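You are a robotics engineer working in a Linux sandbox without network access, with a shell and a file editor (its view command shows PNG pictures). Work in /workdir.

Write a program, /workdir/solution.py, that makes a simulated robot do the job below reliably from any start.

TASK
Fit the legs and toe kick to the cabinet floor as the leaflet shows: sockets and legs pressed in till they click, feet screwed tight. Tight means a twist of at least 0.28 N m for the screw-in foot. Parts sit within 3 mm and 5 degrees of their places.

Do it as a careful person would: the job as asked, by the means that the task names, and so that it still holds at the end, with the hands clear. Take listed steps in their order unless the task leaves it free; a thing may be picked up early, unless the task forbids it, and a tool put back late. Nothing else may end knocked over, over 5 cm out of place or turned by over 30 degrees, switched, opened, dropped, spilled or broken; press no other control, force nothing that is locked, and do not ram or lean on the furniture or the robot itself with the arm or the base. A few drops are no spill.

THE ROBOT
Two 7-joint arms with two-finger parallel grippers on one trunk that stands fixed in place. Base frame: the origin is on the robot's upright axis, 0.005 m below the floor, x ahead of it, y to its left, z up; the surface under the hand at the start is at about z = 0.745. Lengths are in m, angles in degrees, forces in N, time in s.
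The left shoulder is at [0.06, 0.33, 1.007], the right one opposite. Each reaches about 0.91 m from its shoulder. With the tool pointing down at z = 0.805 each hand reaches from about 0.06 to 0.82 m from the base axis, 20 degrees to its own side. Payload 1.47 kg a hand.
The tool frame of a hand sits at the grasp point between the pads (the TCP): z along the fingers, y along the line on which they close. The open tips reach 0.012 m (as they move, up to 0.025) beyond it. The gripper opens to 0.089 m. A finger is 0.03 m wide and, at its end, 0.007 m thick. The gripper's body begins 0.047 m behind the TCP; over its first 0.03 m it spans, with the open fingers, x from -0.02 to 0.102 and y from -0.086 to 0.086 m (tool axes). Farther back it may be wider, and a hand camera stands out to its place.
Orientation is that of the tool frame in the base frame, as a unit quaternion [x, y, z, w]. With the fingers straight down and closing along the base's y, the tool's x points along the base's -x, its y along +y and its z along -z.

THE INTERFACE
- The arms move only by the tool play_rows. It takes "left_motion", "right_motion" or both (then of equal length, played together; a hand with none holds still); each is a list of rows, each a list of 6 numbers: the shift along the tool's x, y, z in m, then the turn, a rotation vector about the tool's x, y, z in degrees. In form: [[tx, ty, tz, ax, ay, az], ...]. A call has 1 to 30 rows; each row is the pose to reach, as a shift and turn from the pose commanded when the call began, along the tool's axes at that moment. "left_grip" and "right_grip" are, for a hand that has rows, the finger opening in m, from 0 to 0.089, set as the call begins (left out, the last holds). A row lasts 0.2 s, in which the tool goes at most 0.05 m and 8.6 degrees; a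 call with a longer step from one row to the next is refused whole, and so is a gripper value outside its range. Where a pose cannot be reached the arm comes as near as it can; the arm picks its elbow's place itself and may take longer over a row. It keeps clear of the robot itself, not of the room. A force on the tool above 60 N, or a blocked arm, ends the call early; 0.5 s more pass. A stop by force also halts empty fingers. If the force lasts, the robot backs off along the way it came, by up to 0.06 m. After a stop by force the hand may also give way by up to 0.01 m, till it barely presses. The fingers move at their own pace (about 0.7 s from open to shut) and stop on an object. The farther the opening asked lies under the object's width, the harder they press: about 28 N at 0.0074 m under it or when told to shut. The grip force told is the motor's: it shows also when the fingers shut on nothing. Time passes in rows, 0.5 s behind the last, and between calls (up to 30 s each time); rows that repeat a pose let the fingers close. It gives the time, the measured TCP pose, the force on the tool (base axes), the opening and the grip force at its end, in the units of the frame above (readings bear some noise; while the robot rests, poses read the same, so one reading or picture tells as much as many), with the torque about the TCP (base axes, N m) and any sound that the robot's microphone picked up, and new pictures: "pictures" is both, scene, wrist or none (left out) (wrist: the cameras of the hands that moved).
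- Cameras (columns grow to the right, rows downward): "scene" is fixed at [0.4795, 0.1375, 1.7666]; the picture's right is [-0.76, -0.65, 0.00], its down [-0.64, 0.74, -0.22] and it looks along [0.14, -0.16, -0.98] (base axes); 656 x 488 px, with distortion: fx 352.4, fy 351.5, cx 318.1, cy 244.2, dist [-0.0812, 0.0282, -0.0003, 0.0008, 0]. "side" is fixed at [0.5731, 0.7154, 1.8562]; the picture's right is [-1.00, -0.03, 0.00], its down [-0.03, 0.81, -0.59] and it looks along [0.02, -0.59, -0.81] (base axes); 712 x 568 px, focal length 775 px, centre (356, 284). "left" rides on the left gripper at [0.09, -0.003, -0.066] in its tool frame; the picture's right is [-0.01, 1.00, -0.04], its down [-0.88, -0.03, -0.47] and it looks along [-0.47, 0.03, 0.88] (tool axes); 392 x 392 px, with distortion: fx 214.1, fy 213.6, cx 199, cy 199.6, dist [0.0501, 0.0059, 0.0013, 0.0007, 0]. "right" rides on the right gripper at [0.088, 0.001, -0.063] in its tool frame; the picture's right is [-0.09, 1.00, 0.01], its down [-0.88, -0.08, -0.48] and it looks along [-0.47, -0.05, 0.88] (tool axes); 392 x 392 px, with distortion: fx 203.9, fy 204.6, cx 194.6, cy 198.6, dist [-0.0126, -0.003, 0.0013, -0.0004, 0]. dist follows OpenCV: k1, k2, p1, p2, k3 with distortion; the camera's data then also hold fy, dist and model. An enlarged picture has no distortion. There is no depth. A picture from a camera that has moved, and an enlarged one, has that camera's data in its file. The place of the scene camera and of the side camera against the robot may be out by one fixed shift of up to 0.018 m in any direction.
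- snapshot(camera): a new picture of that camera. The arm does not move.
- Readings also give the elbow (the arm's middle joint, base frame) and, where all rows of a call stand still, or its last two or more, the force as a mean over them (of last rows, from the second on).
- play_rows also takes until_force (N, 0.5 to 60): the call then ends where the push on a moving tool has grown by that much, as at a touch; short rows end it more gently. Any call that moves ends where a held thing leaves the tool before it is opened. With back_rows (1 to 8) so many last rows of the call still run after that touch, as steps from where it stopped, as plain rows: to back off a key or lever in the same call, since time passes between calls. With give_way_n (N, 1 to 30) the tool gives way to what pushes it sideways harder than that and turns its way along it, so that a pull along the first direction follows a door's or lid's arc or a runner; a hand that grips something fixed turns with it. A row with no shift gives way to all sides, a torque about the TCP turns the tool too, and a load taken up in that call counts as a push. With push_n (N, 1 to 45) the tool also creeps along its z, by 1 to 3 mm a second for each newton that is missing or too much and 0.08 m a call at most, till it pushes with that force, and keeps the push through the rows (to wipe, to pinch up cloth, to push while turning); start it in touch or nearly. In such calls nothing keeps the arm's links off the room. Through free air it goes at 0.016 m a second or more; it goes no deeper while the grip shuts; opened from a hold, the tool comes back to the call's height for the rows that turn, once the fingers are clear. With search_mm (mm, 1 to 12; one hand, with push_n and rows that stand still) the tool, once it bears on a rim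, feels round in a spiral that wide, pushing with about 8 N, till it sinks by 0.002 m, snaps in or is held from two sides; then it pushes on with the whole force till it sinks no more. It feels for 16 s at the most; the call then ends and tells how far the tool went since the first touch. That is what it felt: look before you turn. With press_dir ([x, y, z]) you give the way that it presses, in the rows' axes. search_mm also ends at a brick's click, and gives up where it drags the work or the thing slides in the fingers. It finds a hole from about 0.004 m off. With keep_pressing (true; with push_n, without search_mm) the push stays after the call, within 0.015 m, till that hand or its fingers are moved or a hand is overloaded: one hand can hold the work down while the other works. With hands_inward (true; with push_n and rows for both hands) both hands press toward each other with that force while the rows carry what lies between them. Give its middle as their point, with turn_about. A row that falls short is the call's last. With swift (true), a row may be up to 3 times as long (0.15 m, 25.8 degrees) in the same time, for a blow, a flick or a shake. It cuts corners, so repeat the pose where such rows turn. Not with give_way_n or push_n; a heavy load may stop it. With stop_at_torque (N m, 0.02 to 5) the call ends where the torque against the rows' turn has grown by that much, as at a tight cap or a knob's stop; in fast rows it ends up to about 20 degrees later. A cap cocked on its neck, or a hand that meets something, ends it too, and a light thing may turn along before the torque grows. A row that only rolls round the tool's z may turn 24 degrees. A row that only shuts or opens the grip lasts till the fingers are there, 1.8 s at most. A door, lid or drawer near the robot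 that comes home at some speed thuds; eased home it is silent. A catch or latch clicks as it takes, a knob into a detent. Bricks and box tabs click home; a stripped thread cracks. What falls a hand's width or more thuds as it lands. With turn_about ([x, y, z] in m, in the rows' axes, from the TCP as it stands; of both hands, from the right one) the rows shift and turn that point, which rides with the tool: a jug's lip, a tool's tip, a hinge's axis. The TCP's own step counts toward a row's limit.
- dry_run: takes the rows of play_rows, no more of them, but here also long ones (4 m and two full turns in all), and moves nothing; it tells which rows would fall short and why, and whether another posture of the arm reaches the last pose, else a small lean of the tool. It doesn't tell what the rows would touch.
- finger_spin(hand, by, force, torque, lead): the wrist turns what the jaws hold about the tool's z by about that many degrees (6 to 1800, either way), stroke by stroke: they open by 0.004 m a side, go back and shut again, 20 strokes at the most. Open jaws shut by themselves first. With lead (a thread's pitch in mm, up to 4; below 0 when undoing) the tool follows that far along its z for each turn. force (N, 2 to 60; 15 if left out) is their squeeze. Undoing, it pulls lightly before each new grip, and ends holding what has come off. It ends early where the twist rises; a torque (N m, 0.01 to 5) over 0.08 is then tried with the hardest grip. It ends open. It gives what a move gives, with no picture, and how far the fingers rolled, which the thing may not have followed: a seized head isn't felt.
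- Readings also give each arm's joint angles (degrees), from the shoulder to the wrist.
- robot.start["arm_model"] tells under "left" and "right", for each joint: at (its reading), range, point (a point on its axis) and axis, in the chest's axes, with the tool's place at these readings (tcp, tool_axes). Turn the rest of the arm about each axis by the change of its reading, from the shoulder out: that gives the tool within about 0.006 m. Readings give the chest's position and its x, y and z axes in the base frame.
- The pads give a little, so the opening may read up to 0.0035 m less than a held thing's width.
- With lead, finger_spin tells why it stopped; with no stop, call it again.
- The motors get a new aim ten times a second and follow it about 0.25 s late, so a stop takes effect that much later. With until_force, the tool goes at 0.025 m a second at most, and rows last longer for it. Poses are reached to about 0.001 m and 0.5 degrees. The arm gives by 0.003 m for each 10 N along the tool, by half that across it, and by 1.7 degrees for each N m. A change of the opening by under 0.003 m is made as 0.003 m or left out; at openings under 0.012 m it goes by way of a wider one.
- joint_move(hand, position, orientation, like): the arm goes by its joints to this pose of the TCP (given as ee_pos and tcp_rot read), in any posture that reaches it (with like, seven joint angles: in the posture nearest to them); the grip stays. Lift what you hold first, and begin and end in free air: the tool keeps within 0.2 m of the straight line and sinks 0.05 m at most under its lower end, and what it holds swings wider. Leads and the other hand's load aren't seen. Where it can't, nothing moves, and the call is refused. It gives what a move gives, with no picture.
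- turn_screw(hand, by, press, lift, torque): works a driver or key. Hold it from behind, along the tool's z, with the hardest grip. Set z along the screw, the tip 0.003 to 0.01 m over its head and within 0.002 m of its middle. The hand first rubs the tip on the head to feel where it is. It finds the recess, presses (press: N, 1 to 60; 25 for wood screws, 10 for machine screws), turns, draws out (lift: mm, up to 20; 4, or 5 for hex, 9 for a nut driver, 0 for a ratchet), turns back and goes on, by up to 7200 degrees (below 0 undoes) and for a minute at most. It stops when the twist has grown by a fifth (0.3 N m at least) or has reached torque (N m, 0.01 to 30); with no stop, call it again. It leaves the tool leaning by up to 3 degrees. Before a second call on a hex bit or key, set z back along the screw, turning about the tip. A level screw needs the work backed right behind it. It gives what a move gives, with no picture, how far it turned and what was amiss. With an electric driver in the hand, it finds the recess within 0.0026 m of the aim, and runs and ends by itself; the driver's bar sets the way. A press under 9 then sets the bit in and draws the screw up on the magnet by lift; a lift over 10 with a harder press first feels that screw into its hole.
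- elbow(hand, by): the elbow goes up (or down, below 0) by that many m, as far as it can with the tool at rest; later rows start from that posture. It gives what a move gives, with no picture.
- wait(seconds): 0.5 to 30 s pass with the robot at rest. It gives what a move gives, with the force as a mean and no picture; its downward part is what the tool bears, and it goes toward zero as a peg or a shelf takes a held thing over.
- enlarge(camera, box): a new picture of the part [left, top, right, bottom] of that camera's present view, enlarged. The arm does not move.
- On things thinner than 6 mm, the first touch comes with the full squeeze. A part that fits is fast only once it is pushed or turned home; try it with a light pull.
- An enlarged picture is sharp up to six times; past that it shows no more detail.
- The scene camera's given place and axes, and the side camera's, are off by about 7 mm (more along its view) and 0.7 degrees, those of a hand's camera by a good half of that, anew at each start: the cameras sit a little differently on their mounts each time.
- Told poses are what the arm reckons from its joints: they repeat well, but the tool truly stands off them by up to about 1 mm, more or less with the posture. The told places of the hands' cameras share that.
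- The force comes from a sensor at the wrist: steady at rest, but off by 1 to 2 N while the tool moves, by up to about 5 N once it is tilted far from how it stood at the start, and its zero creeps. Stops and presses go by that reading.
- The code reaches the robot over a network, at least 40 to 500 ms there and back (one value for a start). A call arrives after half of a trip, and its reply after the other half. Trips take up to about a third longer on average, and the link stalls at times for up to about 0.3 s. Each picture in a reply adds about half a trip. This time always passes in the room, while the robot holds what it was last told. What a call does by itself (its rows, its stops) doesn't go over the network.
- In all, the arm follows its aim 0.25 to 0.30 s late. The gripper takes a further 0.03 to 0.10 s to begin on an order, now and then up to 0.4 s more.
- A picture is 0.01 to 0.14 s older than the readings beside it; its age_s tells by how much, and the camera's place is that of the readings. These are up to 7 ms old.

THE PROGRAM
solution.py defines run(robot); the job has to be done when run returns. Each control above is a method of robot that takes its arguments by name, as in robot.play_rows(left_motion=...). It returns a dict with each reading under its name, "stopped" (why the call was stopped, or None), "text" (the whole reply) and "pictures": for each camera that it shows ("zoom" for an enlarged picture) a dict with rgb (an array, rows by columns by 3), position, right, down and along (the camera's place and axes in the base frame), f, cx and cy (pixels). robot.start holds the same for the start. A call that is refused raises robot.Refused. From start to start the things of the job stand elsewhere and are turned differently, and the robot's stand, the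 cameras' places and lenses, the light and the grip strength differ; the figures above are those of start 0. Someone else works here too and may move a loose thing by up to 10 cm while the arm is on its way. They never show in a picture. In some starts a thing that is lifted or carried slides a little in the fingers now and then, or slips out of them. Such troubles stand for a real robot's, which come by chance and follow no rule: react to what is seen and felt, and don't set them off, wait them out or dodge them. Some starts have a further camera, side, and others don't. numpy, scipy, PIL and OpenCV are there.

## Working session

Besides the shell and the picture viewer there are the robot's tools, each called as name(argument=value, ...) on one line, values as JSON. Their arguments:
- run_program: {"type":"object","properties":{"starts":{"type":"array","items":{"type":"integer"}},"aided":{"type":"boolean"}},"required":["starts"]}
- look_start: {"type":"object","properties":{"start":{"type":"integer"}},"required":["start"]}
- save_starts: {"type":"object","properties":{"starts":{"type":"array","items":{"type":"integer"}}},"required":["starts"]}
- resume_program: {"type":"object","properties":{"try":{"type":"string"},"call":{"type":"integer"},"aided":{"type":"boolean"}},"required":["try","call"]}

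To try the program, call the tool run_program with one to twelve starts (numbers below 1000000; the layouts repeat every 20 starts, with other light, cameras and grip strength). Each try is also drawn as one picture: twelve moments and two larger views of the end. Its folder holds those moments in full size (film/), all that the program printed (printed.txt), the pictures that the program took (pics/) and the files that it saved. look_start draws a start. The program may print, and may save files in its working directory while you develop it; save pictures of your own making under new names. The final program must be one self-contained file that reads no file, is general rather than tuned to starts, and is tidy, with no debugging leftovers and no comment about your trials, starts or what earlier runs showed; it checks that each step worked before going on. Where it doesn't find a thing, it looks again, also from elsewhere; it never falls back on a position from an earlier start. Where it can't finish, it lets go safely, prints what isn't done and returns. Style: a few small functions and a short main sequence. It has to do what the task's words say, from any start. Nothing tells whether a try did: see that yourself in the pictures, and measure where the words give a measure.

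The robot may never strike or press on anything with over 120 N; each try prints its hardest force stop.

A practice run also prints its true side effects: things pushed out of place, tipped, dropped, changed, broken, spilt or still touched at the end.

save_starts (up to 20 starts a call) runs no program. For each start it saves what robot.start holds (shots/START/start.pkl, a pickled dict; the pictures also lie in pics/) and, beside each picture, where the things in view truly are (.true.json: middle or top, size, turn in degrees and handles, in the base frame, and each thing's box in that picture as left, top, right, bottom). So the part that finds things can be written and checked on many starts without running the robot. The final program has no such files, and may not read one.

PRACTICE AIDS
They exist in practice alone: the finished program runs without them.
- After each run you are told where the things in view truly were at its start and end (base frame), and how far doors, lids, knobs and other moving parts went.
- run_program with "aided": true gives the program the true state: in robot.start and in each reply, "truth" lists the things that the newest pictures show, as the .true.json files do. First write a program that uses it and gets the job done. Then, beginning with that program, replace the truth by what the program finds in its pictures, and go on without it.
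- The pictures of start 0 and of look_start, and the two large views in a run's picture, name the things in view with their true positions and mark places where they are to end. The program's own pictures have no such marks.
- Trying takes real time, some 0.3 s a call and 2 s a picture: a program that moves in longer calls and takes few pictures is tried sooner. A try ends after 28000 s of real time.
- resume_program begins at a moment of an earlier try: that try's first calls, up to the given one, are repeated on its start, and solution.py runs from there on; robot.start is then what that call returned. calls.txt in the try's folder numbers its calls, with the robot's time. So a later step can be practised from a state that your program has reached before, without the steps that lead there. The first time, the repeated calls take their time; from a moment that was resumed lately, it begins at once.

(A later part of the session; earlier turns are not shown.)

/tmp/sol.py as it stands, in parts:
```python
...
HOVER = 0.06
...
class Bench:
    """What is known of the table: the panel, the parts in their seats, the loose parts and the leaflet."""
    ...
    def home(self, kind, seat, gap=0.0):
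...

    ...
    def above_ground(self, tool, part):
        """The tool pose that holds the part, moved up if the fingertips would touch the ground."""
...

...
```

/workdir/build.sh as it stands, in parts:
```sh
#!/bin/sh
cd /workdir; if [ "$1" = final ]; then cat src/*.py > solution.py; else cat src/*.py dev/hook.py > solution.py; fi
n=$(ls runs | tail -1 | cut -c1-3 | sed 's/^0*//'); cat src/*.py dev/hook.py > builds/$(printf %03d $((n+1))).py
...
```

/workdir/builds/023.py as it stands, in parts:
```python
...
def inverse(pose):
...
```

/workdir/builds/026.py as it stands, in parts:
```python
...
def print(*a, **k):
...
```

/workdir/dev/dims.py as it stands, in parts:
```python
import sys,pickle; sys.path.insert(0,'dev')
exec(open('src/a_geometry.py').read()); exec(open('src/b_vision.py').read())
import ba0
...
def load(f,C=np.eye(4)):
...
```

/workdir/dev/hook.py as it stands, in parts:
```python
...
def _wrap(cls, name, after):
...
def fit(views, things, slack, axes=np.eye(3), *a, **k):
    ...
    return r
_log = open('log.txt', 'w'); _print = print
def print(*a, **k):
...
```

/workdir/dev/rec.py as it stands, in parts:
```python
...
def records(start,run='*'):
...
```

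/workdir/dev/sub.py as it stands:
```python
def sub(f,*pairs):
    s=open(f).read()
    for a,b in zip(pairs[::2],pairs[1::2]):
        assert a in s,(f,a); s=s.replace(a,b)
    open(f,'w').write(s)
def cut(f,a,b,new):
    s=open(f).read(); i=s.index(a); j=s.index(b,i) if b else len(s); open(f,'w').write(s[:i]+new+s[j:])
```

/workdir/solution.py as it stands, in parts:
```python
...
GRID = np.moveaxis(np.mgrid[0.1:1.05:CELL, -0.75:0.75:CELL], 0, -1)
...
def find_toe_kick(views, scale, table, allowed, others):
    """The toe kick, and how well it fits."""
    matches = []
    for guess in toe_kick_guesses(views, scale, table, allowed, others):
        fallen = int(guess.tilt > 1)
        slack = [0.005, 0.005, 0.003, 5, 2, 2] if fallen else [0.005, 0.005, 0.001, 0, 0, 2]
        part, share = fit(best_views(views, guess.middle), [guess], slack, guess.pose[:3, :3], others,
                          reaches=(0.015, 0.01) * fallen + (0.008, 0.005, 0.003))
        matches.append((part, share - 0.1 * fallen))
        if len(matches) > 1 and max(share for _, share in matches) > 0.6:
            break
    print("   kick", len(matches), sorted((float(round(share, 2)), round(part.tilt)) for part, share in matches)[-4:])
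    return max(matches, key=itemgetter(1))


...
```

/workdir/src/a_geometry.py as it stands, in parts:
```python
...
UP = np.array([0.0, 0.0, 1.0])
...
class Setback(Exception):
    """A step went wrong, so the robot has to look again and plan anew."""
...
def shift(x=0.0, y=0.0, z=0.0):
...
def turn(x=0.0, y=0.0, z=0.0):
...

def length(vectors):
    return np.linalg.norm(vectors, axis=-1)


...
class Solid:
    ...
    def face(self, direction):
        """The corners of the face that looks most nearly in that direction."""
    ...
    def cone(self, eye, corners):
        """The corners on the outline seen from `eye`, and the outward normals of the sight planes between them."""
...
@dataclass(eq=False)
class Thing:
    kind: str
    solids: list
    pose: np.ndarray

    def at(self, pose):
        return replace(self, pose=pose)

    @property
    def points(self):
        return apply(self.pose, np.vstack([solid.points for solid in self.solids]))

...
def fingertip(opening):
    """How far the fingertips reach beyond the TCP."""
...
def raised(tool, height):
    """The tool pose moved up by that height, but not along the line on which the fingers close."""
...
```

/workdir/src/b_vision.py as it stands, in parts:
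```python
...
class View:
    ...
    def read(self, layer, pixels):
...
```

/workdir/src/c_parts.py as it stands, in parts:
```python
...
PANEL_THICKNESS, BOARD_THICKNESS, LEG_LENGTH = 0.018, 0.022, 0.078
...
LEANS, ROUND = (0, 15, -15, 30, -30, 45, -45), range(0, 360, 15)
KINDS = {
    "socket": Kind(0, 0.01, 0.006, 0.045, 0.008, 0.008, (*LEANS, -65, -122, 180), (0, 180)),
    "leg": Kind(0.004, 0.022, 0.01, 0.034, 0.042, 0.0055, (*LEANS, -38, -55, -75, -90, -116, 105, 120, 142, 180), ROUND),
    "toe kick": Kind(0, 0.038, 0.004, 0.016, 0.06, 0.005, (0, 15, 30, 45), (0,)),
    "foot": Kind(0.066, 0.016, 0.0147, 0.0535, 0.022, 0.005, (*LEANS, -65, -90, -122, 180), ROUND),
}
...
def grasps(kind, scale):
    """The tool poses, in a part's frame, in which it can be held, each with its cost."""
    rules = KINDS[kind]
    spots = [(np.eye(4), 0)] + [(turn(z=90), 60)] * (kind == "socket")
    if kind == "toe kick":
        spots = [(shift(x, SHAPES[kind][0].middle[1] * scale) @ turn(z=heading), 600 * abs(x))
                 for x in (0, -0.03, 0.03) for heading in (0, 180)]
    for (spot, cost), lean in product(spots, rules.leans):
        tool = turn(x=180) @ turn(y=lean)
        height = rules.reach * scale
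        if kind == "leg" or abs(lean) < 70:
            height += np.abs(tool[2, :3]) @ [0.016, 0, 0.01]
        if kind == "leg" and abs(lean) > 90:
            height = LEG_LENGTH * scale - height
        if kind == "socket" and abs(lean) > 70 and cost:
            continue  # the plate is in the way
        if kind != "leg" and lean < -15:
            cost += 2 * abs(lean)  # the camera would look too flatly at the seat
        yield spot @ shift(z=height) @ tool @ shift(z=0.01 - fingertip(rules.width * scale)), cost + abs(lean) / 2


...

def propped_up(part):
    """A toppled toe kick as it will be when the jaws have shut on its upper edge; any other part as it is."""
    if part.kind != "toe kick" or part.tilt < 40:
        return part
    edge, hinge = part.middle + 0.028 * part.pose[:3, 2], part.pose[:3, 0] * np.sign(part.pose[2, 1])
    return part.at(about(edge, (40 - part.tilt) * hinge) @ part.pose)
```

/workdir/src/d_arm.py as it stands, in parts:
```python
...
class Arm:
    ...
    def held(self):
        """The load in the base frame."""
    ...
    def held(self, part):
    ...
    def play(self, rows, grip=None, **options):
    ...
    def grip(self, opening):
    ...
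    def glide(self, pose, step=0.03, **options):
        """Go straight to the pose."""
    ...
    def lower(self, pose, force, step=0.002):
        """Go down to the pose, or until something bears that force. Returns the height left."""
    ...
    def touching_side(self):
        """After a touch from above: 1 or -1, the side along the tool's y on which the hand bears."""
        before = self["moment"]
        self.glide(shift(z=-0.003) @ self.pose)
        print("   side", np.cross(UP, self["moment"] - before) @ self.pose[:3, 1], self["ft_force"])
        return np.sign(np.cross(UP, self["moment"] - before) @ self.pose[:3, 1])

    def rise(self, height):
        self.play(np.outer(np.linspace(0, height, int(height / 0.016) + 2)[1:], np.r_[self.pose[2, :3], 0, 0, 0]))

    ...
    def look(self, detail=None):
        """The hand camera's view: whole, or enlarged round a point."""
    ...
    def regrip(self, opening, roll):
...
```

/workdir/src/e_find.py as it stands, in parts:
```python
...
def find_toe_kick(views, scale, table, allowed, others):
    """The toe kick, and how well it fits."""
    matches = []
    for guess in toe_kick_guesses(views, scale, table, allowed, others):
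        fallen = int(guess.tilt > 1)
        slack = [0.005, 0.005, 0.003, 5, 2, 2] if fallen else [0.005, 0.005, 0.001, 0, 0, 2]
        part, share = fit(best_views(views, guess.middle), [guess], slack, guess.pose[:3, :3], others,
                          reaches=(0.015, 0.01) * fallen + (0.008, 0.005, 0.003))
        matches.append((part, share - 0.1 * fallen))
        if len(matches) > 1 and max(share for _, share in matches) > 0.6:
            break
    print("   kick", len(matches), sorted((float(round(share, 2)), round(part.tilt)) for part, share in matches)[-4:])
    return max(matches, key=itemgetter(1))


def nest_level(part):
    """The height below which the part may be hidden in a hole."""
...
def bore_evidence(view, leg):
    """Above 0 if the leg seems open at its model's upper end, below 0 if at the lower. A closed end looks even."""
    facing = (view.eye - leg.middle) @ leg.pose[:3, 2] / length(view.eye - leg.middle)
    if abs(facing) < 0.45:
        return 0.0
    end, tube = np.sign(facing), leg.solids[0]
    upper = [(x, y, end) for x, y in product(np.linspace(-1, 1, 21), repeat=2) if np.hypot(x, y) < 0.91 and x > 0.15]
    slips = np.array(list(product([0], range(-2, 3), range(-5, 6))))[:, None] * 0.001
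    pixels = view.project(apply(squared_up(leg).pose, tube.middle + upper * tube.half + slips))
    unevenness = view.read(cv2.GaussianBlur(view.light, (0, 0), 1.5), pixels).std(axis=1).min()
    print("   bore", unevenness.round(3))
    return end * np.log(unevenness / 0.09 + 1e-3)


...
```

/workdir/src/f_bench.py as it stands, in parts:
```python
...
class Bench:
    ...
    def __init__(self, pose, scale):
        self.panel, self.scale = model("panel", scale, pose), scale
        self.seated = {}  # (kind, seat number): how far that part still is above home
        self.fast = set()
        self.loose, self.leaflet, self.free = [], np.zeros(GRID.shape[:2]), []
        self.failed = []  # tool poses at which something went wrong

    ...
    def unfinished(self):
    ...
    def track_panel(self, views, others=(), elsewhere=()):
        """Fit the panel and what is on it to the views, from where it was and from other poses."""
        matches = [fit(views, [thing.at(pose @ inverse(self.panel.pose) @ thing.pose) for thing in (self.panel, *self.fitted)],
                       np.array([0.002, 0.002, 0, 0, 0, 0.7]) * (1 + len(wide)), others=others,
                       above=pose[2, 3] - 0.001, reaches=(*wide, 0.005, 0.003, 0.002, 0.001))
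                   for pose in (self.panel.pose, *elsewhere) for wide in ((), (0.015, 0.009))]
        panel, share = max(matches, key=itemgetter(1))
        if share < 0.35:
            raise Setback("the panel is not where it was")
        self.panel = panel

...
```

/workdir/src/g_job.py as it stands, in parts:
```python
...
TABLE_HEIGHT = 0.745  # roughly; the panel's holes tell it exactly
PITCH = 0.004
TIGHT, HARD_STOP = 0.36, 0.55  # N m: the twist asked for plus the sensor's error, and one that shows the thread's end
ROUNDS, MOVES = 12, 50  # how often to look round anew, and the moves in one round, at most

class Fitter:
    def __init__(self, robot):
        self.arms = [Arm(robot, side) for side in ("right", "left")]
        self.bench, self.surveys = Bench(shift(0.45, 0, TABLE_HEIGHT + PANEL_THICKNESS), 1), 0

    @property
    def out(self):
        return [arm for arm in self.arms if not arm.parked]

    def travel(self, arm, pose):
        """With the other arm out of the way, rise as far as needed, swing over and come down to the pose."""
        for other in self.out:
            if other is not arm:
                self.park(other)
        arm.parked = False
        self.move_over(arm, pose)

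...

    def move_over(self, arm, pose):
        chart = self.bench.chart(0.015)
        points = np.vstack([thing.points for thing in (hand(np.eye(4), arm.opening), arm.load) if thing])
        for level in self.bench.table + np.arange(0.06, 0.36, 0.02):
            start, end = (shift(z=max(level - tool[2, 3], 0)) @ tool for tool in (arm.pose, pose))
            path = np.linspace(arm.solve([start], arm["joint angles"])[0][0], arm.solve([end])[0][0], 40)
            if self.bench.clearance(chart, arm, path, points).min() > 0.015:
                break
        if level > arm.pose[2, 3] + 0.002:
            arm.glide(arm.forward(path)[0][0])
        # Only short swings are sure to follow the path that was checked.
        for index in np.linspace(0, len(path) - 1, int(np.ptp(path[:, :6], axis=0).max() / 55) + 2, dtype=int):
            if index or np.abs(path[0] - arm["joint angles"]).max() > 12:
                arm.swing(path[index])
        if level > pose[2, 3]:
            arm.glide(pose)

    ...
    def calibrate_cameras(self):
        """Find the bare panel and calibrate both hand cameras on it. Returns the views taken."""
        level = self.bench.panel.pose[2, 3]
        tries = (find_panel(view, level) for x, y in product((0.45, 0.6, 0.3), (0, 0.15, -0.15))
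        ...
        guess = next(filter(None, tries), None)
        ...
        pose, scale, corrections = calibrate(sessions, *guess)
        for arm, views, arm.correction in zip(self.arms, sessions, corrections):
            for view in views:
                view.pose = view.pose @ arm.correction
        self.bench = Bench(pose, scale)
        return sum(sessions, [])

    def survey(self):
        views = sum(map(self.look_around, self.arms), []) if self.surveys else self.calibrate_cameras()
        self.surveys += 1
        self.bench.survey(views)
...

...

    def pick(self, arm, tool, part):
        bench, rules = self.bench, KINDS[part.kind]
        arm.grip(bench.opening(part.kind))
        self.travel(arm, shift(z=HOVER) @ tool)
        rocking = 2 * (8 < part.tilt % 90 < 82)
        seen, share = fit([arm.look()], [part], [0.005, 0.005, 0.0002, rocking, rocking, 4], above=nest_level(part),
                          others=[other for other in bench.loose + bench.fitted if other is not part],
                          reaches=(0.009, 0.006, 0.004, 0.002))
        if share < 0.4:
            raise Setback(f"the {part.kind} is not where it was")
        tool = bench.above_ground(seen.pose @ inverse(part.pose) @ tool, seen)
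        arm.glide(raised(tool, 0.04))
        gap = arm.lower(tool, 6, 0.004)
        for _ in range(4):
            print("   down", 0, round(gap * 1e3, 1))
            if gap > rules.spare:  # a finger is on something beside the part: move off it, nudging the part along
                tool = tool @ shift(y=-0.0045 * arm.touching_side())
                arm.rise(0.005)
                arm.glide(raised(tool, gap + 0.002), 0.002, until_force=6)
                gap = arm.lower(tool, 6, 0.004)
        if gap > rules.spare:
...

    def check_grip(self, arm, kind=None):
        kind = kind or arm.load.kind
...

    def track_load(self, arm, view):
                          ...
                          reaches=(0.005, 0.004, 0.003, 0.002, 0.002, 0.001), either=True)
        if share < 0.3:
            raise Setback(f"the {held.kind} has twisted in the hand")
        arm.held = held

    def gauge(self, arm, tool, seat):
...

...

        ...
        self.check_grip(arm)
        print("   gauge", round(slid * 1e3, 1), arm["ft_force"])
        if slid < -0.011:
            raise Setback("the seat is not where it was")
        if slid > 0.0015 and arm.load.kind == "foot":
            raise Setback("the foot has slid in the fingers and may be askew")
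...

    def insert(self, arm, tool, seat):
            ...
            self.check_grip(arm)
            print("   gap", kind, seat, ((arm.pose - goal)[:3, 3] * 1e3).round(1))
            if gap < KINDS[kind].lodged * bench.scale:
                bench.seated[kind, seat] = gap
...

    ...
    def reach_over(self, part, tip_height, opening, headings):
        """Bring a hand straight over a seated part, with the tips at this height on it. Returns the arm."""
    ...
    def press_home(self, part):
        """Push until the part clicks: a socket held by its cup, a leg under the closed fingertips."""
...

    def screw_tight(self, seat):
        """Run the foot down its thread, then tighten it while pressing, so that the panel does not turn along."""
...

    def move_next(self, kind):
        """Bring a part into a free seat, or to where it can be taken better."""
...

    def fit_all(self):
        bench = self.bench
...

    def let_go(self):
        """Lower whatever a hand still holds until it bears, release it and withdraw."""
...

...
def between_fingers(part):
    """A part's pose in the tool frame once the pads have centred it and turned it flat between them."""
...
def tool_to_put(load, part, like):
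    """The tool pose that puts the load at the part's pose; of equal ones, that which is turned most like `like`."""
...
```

```bash
cd /workdir; cat > dev/tight.py <<'E'
import sys; sys.path[:0]=['/workdir/dev']
from rec import *
np.set_printoptions(precision=1,suppress=True,linewidth=200)
R=records(int(sys.argv[1])); want=list(map(int,sys.argv[2:])); k0=0; prev=False
for i,(n,k,r) in enumerate(R):
    on='push_n' in k
    if on and not prev: k0+=1; z0=None
    if (on or prev) and k0 in want:
        h='left' if 'left_motion' in k else 'right'; p=np.array(r[h+'_ee_pos'])*1e3
        if z0 is None: z0=np.array(R[i-1][2][h+'_ee_pos'])*1e3; print('foot',k0,z0,'gripF',r[h+'_grip_force'])
        print(i,p-z0,'j7 %.1f'%r[h+'_joint angles'][6],np.array(r[h+'_ft_force']),r[h+'_moment'],'w%.1f'%(r[h+'_grip_width']*1e3),(r['stopped'] or '')[:60])
    prev=on
E
python3 dev/tight.py 67 1 4; python3 dev/tight.py 66 1
```

```text
foot 1 [394.3 -21.7 876.5] gripF 28.3
365 [ 1.3 -1.3 -0.5] j7 89.2 [-4.3  6.3 23.8] [0.33, 0.48, -0.04] w56.4 
366 [ 1.3 -1.4 -0.6] j7 87.2 [-5.4  7.  24.1] [0.24, 0.38, 0.2] w56.4 
367 [ 1.3 -1.4 -0.6] j7 84.9 [-5.3  7.1 23.9] [0.23, 0.37, 0.23] w56.4 
368 [ 1.3 -1.4 -0.7] j7 82.2 [-5.3  7.1 24. ] [0.25, 0.37, 0.26] w56.4 
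369 [ 1.3 -1.4 -0.8] j7 80.0 [-5.6  7.1 24. ] [0.23, 0.33, 0.26] w56.4 
370 [ 1.3 -1.4 -0.9] j7 77.8 [-5.7  7.2 24.2] [0.25, 0.36, 0.29] w56.4 
371 [ 1.3 -1.4 -1. ] j7 75.3 [-5.9  6.9 23.9] [0.23, 0.34, 0.29] w56.4 
372 [ 1.2 -1.5 -1.3] j7 73.1 [-5.9  6.6 23.8] [0.27, 0.37, 0.45] w56.4 
373 [ 1.3 -1.3 -3.8] j7 69.8 [-3.6  5.7 20.4] [0.21, 0.38, 0.14] w56.4 
374 [ 1.5 -1.5 -6.4] j7 67.7 [-4.   6.4 21.5] [0.17, 0.33, 0.11] w56.4 
375 [ 1.8 -1.2 -9.6] j7 65.1 [-3.8  6.3 21.3] [0.13, 0.32, 0.14] w56.1 
376 [  2.1  -1.2 -12.7] j7 62.8 [-2.9  4.8 20.5] [0.1, 0.27, 0.26] w56.1 
377 [  2.5  -1.1 -15.7] j7 60.4 [-2.6  5.6 21.3] [0.12, 0.25, 0.29] w56.1 
378 [  2.6  -1.  -18.9] j7 58.0 [-2.6  5.8 21.4] [0.07, 0.26, 0.25] w56.4 
379 [  2.8  -1.3 -22.2] j7 55.5 [-2.9  6.3 21.1] [0.06, 0.26, 0.2] w56.4 
380 [  3.3  -1.2 -25.2] j7 53.1 [-1.2  5.  20.5] [0.06, 0.26, 0.14] w56.1 
381 [  3.7  -1.6 -28.9] j7 50.2 [-0.8  5.2 21. ] [0.03, 0.27, 0.05] w56.1 
382 [  3.3  -1.2 -39.8] j7 47.8 [ 4.1 -0.9  7.6] [0.07, 0.26, -0.01] w60.8 
383 [  2.3  -1.4 -44.9] j7 46.6 [-5.4  6.3 24.7] [0.11, 0.16, 0.5] w52.7 
384 [  2.2  -1.3 -45. ] j7 45.8 [-5.9  4.6 22.5] [0.24, -0.09, 1.21] w53.3 
385 [  0.9   0.3 -45. ] j7 44.7 [2.2 0.3 2.1] [-0.05, -0.29, 0.82] w53.3 
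386 [ -0.4   0.3 -45.4] j7 43.3 [ 1.6 -0.4  0.4] [0.06, 0.24, -0.01] w68.8 
foot 4 [556.1 133.4 876.4] gripF 28.1
534 [ 0.2  0.2 -0.3] j7 -82.6 [-6.8 -6.9 21.6] [-0.3, 0.32, -0.12] w56.1 
535 [ 0.8  0.8 -0.5] j7 -80.6 [-7.9 -8.1 23.1] [-0.28, 0.25, 0.17] w56.1 
536 [ 0.8  0.8 -0.5] j7 -78.4 [-8.8 -8.6 23.1] [-0.24, 0.16, 0.2] w56.1 
537 [ 0.9  0.9 -0.6] j7 -76.2 [-8.5 -8.9 23.2] [-0.17, 0.23, 0.23] w56.1 
538 [ 0.9  0.9 -0.7] j7 -73.8 [-6.3 -6.3 22.4] [-0.24, 0.22, 0.28] w56.1 
539 [ 0.9  1.  -0.8] j7 -71.3 [-6.5 -7.3 23.7] [-0.22, 0.25, 0.31] w56.1 
540 [ 0.9  1.  -0.9] j7 -69.1 [-6.1 -6.9 23.6] [-0.21, 0.23, 0.35] w56.1 
541 [ 0.8  1.  -1. ] j7 -66.8 [-8.3 -9.2 24.4] [-0.18, 0.23, 0.36] w56.1 
542 [ 0.7  1.3 -1.5] j7 -64.4 [-7.1 -7.8 23.4] [-0.16, 0.2, 0.34] w56.1 
543 [ 0.6  1.3 -1.6] j7 -62.2 [-6.6 -7.2 23.6] [-0.18, 0.21, 0.38] w56.1 
544 [ 0.7  1.7 -4.4] j7 -59.4 [-7.  -6.2 20.7] [-0.06, 0.13, 0.19] w56.4 
545 [ 0.5  2.3 -8. ] j7 -57.1 [-7.6 -6.7 20.7] [-0.04, 0.1, 0.27] w56.4 
546 [  0.4   2.5 -11.5] j7 -54.7 [-6.1 -4.2 20.7] [-0.06, 0.01, 0.2] w56.4 
547 [  0.6   2.9 -14.8] j7 -52.3 [-7.5 -4.5 21.4] [-0.04, 0.04, 0.08] w56.4 
548 [  0.7   3.4 -18.8] j7 -49.3 [-7.1 -4.8 20.9] [-0.01, -0.03, 0.06] w56.1 
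549 [  0.7   4.1 -22.2] j7 -47.2 [-6.1 -3.7 20.9] [0.0, -0.13, 0.17] w55.5 
550 [  0.7   4.2 -25.6] j7 -44.9 [-6.  -3.2 20.6] [-0.02, -0.05, 0.18] w55.5 
551 [  1.2   4.5 -30. ] j7 -42.6 [-6.5 -3.4 20.9] [-0.03, -0.07, 0.2] w56.1 
552 [  1.2   3.2 -43.3] j7 -40.0 [-2.7 -1.2 14.2] [-0.1, 0.05, 0.18] w53.3 
553 [  1.5   3.5 -45.2] j7 -38.4 [-6.9 -4.6 22.9] [0.03, 0.15, 0.47] w52.7 
554 [  2.1   3.8 -45.4] j7 -37.1 [-7.4 -7.3 24.5] [0.3, 0.07, 0.9] w52.7 
555 [  1.3   2.3 -45.4] j7 -36.4 [2.3 2.5 3.2] [0.14, -0.01, 0.55] w52.7 
556 [  1.2   2.3 -45.5] j7 -36.5 [-0.3 -0.1 -0.5] [0.0, -0.05, 0.0] w68.8 
foot 1 [ 524.7 -129.6  882.8] gripF 28.0
370 [ 0.2  0.2 -0.1] j7 27.3 [-13.2  -6.   26. ] [-0.22, 0.41, -0.21] w56.4 
371 [ 0.2  0.2 -0.1] j7 28.6 [-11.9  -5.9  23.9] [-0.29, 0.32, 0.2] w56.4 
372 [ 0.3  0.2 -0.1] j7 31.3 [-12.   -5.9  24.3] [-0.3, 0.36, 0.23] w56.4 
373 [ 0.3  0.2 -0.2] j7 33.4 [-12.   -5.9  24.2] [-0.34, 0.35, 0.25] w56.4 
374 [ 0.4  0.3 -0.2] j7 36.2 [-12.   -6.3  24.1] [-0.34, 0.32, 0.28] w56.4 
375 [ 0.4  0.4 -0.3] j7 38.3 [-11.6  -6.2  24.1] [-0.36, 0.37, 0.28] w56.4 
376 [ 0.5  0.4 -0.3] j7 40.9 [-12.2  -6.4  24.2] [-0.32, 0.31, 0.28] w56.4 
377 [ 0.8  0.3 -0.6] j7 43.3 [-10.8  -6.1  23.6] [-0.45, 0.39, 0.52] w56.4 
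378 [ 1.5  0.1 -0.6] j7 45.8 [-8.1 -5.  22.8] [-0.65, 0.45, 0.6] w56.4 
379 [ 1.1 -0.2 -0.6] j7 45.7 [3.4 0.  0.5] [-0.41, 0.15, 0.57] w56.4 
380 [ 0.  -0.5 -1.5] j7 46.2 [ 0.4  0.4 -0.4] [-0.04, 0.07, 0.0] w69.4 
```

```bash
cd /workdir; cp -r src src_026; python3 - <<'E'
import sys; sys.path[:0]=['dev']
from sub import sub, cut
g='src/g_job.py'
cut(g,'    def screw_tight(self, seat):','    def move_next(self, kind):','''    def screw_down(self, seat):
        """Run the foot down its thread, stroke by stroke, until the twist rises. Returns the arm."""
        bench, place, opening = self.bench, ("foot", seat), self.bench.opening("foot")
        arm = self.reach_over(bench.home(*place, bench.seated[place]), 0.024 * bench.scale, opening, ROUND)
        for _ in range(6):
            arm.regrip(opening, -160 - arm.roll)
            self.check_grip(arm, "foot")
            stopped = arm.play(helix(np.arange(1, 31) * 10.5, PITCH * bench.scale), stop_at_torque=0.12)
            bench.seated[place] = max(bench.seated[place] - (arm.roll + 160) / 360 * PITCH * bench.scale, 0)
            if stopped:
                break
        if arm.roll > 90:
            arm.regrip(opening, -90)
        return arm

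    def screw_tight(self, seat):
        """Tighten the foot while pressing on it, so that the panel does not turn along."""
        arm, twists = self.screw_down(seat), np.zeros(1)
        heights = [arm.pose[2, 3]]
        arm.play(np.zeros((4, 6)), push_n=self.push, keep_pressing=True)
        while len(twists) < 22 and twists[-1] < HARD_STOP and np.sum(twists > TIGHT) < 6:
            heights.append(arm.pose[2, 3])
            if heights[-2] - heights[-1] > 0.0012:  # the pads slide down the head
                self.push = max(self.push - 9, 10)
            if heights[0] - heights[-1] > 0.006:
                break
            arm.play(helix([1.5, 2.5, 2.5], PITCH), push_n=self.push, keep_pressing=True)
            twists = np.r_[twists, arm["moment"][2]]
        arm.play(np.zeros((3, 6)), push_n=1)
        arm.grip(self.bench.opening("foot"))
        arm.rise(0.04)
        if twists.max() <= TIGHT or self.bench.seated["foot", seat] > 0.003:
            raise Setback("the foot is not screwed down tight")

''')
sub(g,'''        self.bench, self.surveys = Bench(shift(0.45, 0, TABLE_HEIGHT + PANEL_THICKNESS), 1), 0
''','''        self.bench = Bench(shift(z=TABLE_HEIGHT + PANEL_THICKNESS), 1)
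        self.surveys = 0
        self.push = 24  # N, on a foot while it is tightened
''','''class Fitter:
''','''class Fitter:
    """Looks, picks, inserts, presses and screws, with one arm at a time."""

''','''        if share < 0.3:
            raise Setback(f"the {held.kind} has twisted''','''        if share < 0.22:
            raise Setback(f"the {held.kind} has twisted''',
'''        print("   gauge", round(slid * 1e3, 1), arm["ft_force"])
''','','''            print("   gap", kind, seat, ((arm.pose - goal)[:3, 3] * 1e3).round(1))
''','','''and arm.load.kind == "foot":''','''and kind == "foot":''')
cut(g,'    def pick(self, arm, tool, part):','    def check_grip(','''    def pick(self, arm, tool, part):
        """Look at the part from close by, take it and lift it."""
        bench, rocking = self.bench, 2 * (8 < part.tilt % 90 < 82)
        arm.grip(bench.opening(part.kind))
        self.travel(arm, shift(z=HOVER) @ tool)
        seen, share = fit([arm.look()], [part], [0.005, 0.005, 0.0002, rocking, rocking, 4], above=nest_level(part),
                          others=[other for other in bench.loose + bench.fitted if other is not part],
                          reaches=(0.009, 0.006, 0.004, 0.002))
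        if share < 0.4:
            raise Setback(f"the {part.kind} is not where it was")
        arm.straddle(bench.above_ground(seen.pose @ inverse(part.pose) @ tool, seen), KINDS[part.kind].spare)
        arm.grip(0)
        arm.load = between_fingers(seen.at(inverse(arm.pose) @ propped_up(seen).pose))
        if not toppled(seen):
            self.check_grip(arm)
        bench.loose.remove(part)
        arm.rise(0.06 if toppled(seen) else 0.03)
        self.check_grip(arm)

''')
d='src/d_arm.py'
sub(d,'''        print("   side", np.cross(UP, self["moment"] - before) @ self.pose[:3, 1], self["ft_force"])
''','','''    def rise(self, height):
''','''    def straddle(self, pose, spare):
        """Lower the open fingers round a part. One that lands on something moves off it, nudging the part along."""
        self.glide(raised(pose, 0.04))
        gap = self.lower(pose, 6, 0.004)
        for _ in range(4):
            if gap > spare:
                pose = pose @ shift(y=-0.0045 * self.touching_side())
                self.rise(0.005)
                self.glide(raised(pose, gap + 0.002), 0.002, until_force=6)
                gap = self.lower(pose, 6, 0.004)
        if gap > spare:
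            raise Setback("the fingers do not get down beside the part")
        if gap > 0.0015:
            self.rise(0.001)

    def rise(self, height):
''')
sub('src/c_parts.py','''def propped_up(part):''','''def toppled(part):
    return part.kind == "toe kick" and part.tilt > 40


def propped_up(part):''','''    if part.kind != "toe kick" or part.tilt < 40:
''','''    if not toppled(part):
''')
sub('src/a_geometry.py','''def length(vectors):''','''def helix(angles, pitch):
    """The rows that follow a thread along the tool's z."""
    return np.outer(angles, [0, 0, pitch / 360, 0, 0, 1])


def length(vectors):''')
sub('src/e_find.py','''    print("   kick", len(matches), sorted((float(round(share, 2)), round(part.tilt)) for part, share in matches)[-4:])
''','','''    print("   bore", unevenness.round(3))
''','')
# dev hook: restore the diagnostics from outside
sub('dev/hook.py','''_log = open(''','''_be = bore_evidence
def bore_evidence(v, l):
    e = _be(v, l); print(f'   bore {e:.2f}'); return e
_wrap(Arm, 'lower', lambda r, s, *a: print(f'   {_R.n} lower', __import__('sys')._getframe(2).f_code.co_name, f'{r * 1e3:.1f}'))
_play = Arm.play
def _p(s, rows, grip=None, **o):
    r = _play(s, rows, grip, **o)
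    if o.get('keep_pressing') or 'stop_at_torque' in o: print('   stroke' if 'stop_at_torque' in o else '   tighten', s['moment'][2], o.get('push_n'), round(s.pose[2, 3] * 1e3, 1))
    return r
Arm.play = _p
_log = open(''')
E
grep -n "print(" src/*.py; awk 'length>120 {print FILENAME":"FNR": "$0}' src/*.py
```

```text
src/g_job.py:356:        print("Setback:", trouble)
src/g_job.py:366:    print("Not done: " + ", ".join(left) if left else "All parts are fitted.")
src/a_geometry.py:166:             rim, normals = solid.cone(local, solid.face(self.pose[2, :3]) if white_tops and solid.white else solid.corners)
src/b_vision.py:23:         self.table = (1 - self.neutral) * (self.light > np.percentile(self.light[self.neutral <= self.neutral.min()], 70) - 0.2)
src/c_parts.py:26:     "leg": Kind(0.004, 0.022, 0.01, 0.034, 0.042, 0.0055, (*LEANS, -38, -55, -75, -90, -116, 105, 120, 142, 180), ROUND),
src/c_parts.py:31: # The ways to lie loose: kind, tilt about its x and y, headings to try, and by how much it must fit better to be believed.
src/f_bench.py:50:         matches = [fit(views, [thing.at(pose @ inverse(self.panel.pose) @ thing.pose) for thing in (self.panel, *self.fitted)],
src/f_bench.py:169:             for (number, extra, tool), cost in zip(ways, costs + 30 * length(part.middle - arm.shoulder) + 8 * arm.parked):
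src/g_job.py:33:         self.move_over(arm, shift(*arm.shoulder + [0.24, 0.23 * arm.outward, 0.05]) @ turn(z=45 * arm.outward) @ turn(x=180))
src/g_job.py:159:             return tool_to_put(arm.load, bench.home(kind, seat, KINDS[kind].entry * bench.scale + height), tool) @ shift(y=0.008)
```

```bash
cd /workdir; python3 - <<'E'
import sys; sys.path[:0]=['dev']
from sub import sub, cut
sub('src/a_geometry.py','''            rim, normals = solid.cone(local, solid.face(self.pose[2, :3]) if white_tops and solid.white else solid.corners)
''','''            corners = solid.face(self.pose[2, :3]) if white_tops and solid.white else solid.corners
            rim, normals = solid.cone(local, corners)
''','''class Thing:
''','''class Thing:
    """Solids that move together."""

''')
sub('src/b_vision.py','''        self.table = (1 - self.neutral) * (self.light > np.percentile(self.light[self.neutral <= self.neutral.min()], 70) - 0.2)
''','''        pale_wood = np.percentile(self.light[self.neutral <= self.neutral.min()], 70)
        self.table = (1 - self.neutral) * (self.light > pale_wood - 0.2)
''')
sub('src/c_parts.py','''0.0055, (*LEANS, -38, -55, -75, -90, -116, 105, 120, 142, 180), ROUND),''','''0.0055,
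                (*LEANS, -38, -55, -75, -90, -116, 105, 120, 142, 180), ROUND),''',
'''# The ways to lie loose: kind, tilt about its x and y, headings to try, and by how much it must fit better to be believed.''',
'''# The ways to lie loose: kind, tilt about its x and y, headings to try, and how much better it must fit to be believed.''',
'''        if kind != "leg" and lean < -15:
            cost += 2 * abs(lean)  # the camera would look too flatly at the seat
        yield spot @ shift(z=height) @ tool @ shift(z=0.01 - fingertip(rules.width * scale)), cost + abs(lean) / 2
''','''        flat_view = kind != "leg" and lean < -15
        yield (spot @ shift(z=height) @ tool @ shift(z=0.01 - fingertip(rules.width * scale)),
               cost + abs(lean) * (2.5 if flat_view else 0.5))
''')
f='src/f_bench.py'
cut(f,'        matches = [fit(views, [thing.at(pose @','        panel, share = max(','''        matches = []
        for pose, wide in product((self.panel.pose, *elsewhere), ((), (0.015, 0.009))):
            things = [thing.at(pose @ inverse(self.panel.pose) @ thing.pose) for thing in (self.panel, *self.fitted)]
            matches.append(fit(views, things, np.array([0.002, 0.002, 0, 0, 0, 0.7]) * (1 + len(wide)), others=others,
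                               above=pose[2, 3] - 0.001, reaches=(*wide, 0.005, 0.003, 0.002, 0.001)))
''')
sub(f,'''            for (number, extra, tool), cost in zip(ways, costs + 30 * length(part.middle - arm.shoulder) + 8 * arm.parked):
''','''            costs += 30 * length(part.middle - arm.shoulder) + 8 * arm.parked
            for (number, extra, tool), cost in zip(ways, costs):
''','''        self.fast = set()
        self.loose, self.leaflet, self.free = [], np.zeros(GRID.shape[:2]), []
''','''        self.fast = set()  # those of them that are known to be home
        self.loose = []
        self.leaflet = np.zeros(GRID.shape[:2])  # its height over each cell
        self.free = []  # spots of bare table
''')
g='src/g_job.py'
sub(g,'''        self.move_over(arm, shift(*arm.shoulder + [0.24, 0.23 * arm.outward, 0.05]) @ turn(z=45 * arm.outward) @ turn(x=180))
''','''        aside = arm.shoulder + [0.24, 0.23 * arm.outward, 0.05]
        self.move_over(arm, shift(*aside) @ turn(z=45 * arm.outward) @ turn(x=180))
''','''            return tool_to_put(arm.load, bench.home(kind, seat, KINDS[kind].entry * bench.scale + height), tool) @ shift(y=0.008)
''','''            hovering = bench.home(kind, seat, KINDS[kind].entry * bench.scale + height)
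            return tool_to_put(arm.load, hovering, tool) @ shift(y=0.008)
''','''        for arm, views, arm.correction in zip(self.arms, sessions, corrections):
            for view in views:
                view.pose = view.pose @ arm.correction
''','''        for arm, views, correction in zip(self.arms, sessions, corrections):
            arm.correction = correction
            for view in views:
                view.pose = view.pose @ correction
''','''        """With the other arm out of the way, rise as far as needed, swing over and come down to the pose."""
''','''        """Bring the hand to the pose, with the other arm out of the way."""
''','''    def move_over(self, arm, pose):
''','''    def move_over(self, arm, pose):
        """Rise as far as needed, swing over and come down to the pose."""
''','''    def survey(self):
''','''    def survey(self):
        """Look round with both hands and find everything anew."""
''')
cut(g,'    def fit_all(self):','    def let_go(self):','''    def fasten(self, kind, seat):
        if kind == "foot":
            self.screw_tight(seat)
        elif kind != "toe kick":
            self.press_home(self.bench.home(kind, seat))
        self.bench.seated[kind, seat] = 0
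        self.bench.fast.add((kind, seat))

    def fit_all(self):
        for _ in range(MOVES):
            for place in self.bench.seated.keys() - self.bench.fast:
                self.fasten(*place)
            if not self.bench.unfinished():
                return
            self.move_next(self.bench.unfinished()[0][0])

''')
E
awk 'length>120 {print FILENAME":"FNR": "$0}' src/*.py; ./build.sh final; python3 -m pyflakes solution.py 2>&1 | head; wc -l solution.py; python3 - <<'E'
import ast,re
s=open('/workdir/solution.py').read(); t=ast.parse(s)
names=[n.name for n in ast.walk(t) if isinstance(n,(ast.FunctionDef,ast.ClassDef))]+[a.asname or a.name for n in ast.walk(t) if isinstance(n,(ast.Import,ast.ImportFrom)) for a in n.names]+re.findall(r'\b[A-Z_]{3,}\b',s)
print('unused',{n for n in names if len(re.findall(r'\b'+n+r'\b',s))<2})
print(sorted(((n.end_lineno-n.lineno+1,n.name) for n in ast.walk(t) if isinstance(n,ast.FunctionDef)),reverse=True)[:8])
E
```

```text
python3.13: No module named pyflakes
1381 solution.py
unused {'TCP', 'MORPH_ELLIPSE', '__getitem__', 'MORPH_BLACKHAT', 'MORPH_OPEN', 'MORPH_CLOSE'}
[(35, 'fit'), (26, 'reach_over'), (24, 'find_open_end'), (24, 'calibrate'), (23, 'outline'), (22, 'solve'), (21, 'move_next'), (21, 'insert')]
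```

```bash
cd /workdir; (python3 dev/t2.py x 026:63 026:60 026:67 > /tmp/a.txt 2>&1 &) ; timeout 550 python3 dev/t2.py y 026:61 026:62 026:64 > /tmp/b.txt 2>&1; cut -c1-900 /tmp/a.txt | head; echo; cut -c1-900 /tmp/b.txt | head
```

```text
63/77 13 low 0.51 36s; 63/258 9 low 0.44 38s; 63/329 8 low 0.52 37s; 60/65 13 low 0.57 39s; 67/71 13 low 0.51 44s; 

61/73 13 low 0.54 39s; 61/280 9 low 0.53 46s; 61/454 5 low 0.73 18s; 62/67 13 low 0.61 26s; 62/300 6 low 0.64 17s; 62/502 2 low 0.63 25s; 64/68 13 low 0.49 33s; 64/329 7 low 0.52 27s; 64/602 1 low 0.76 18s; 
```

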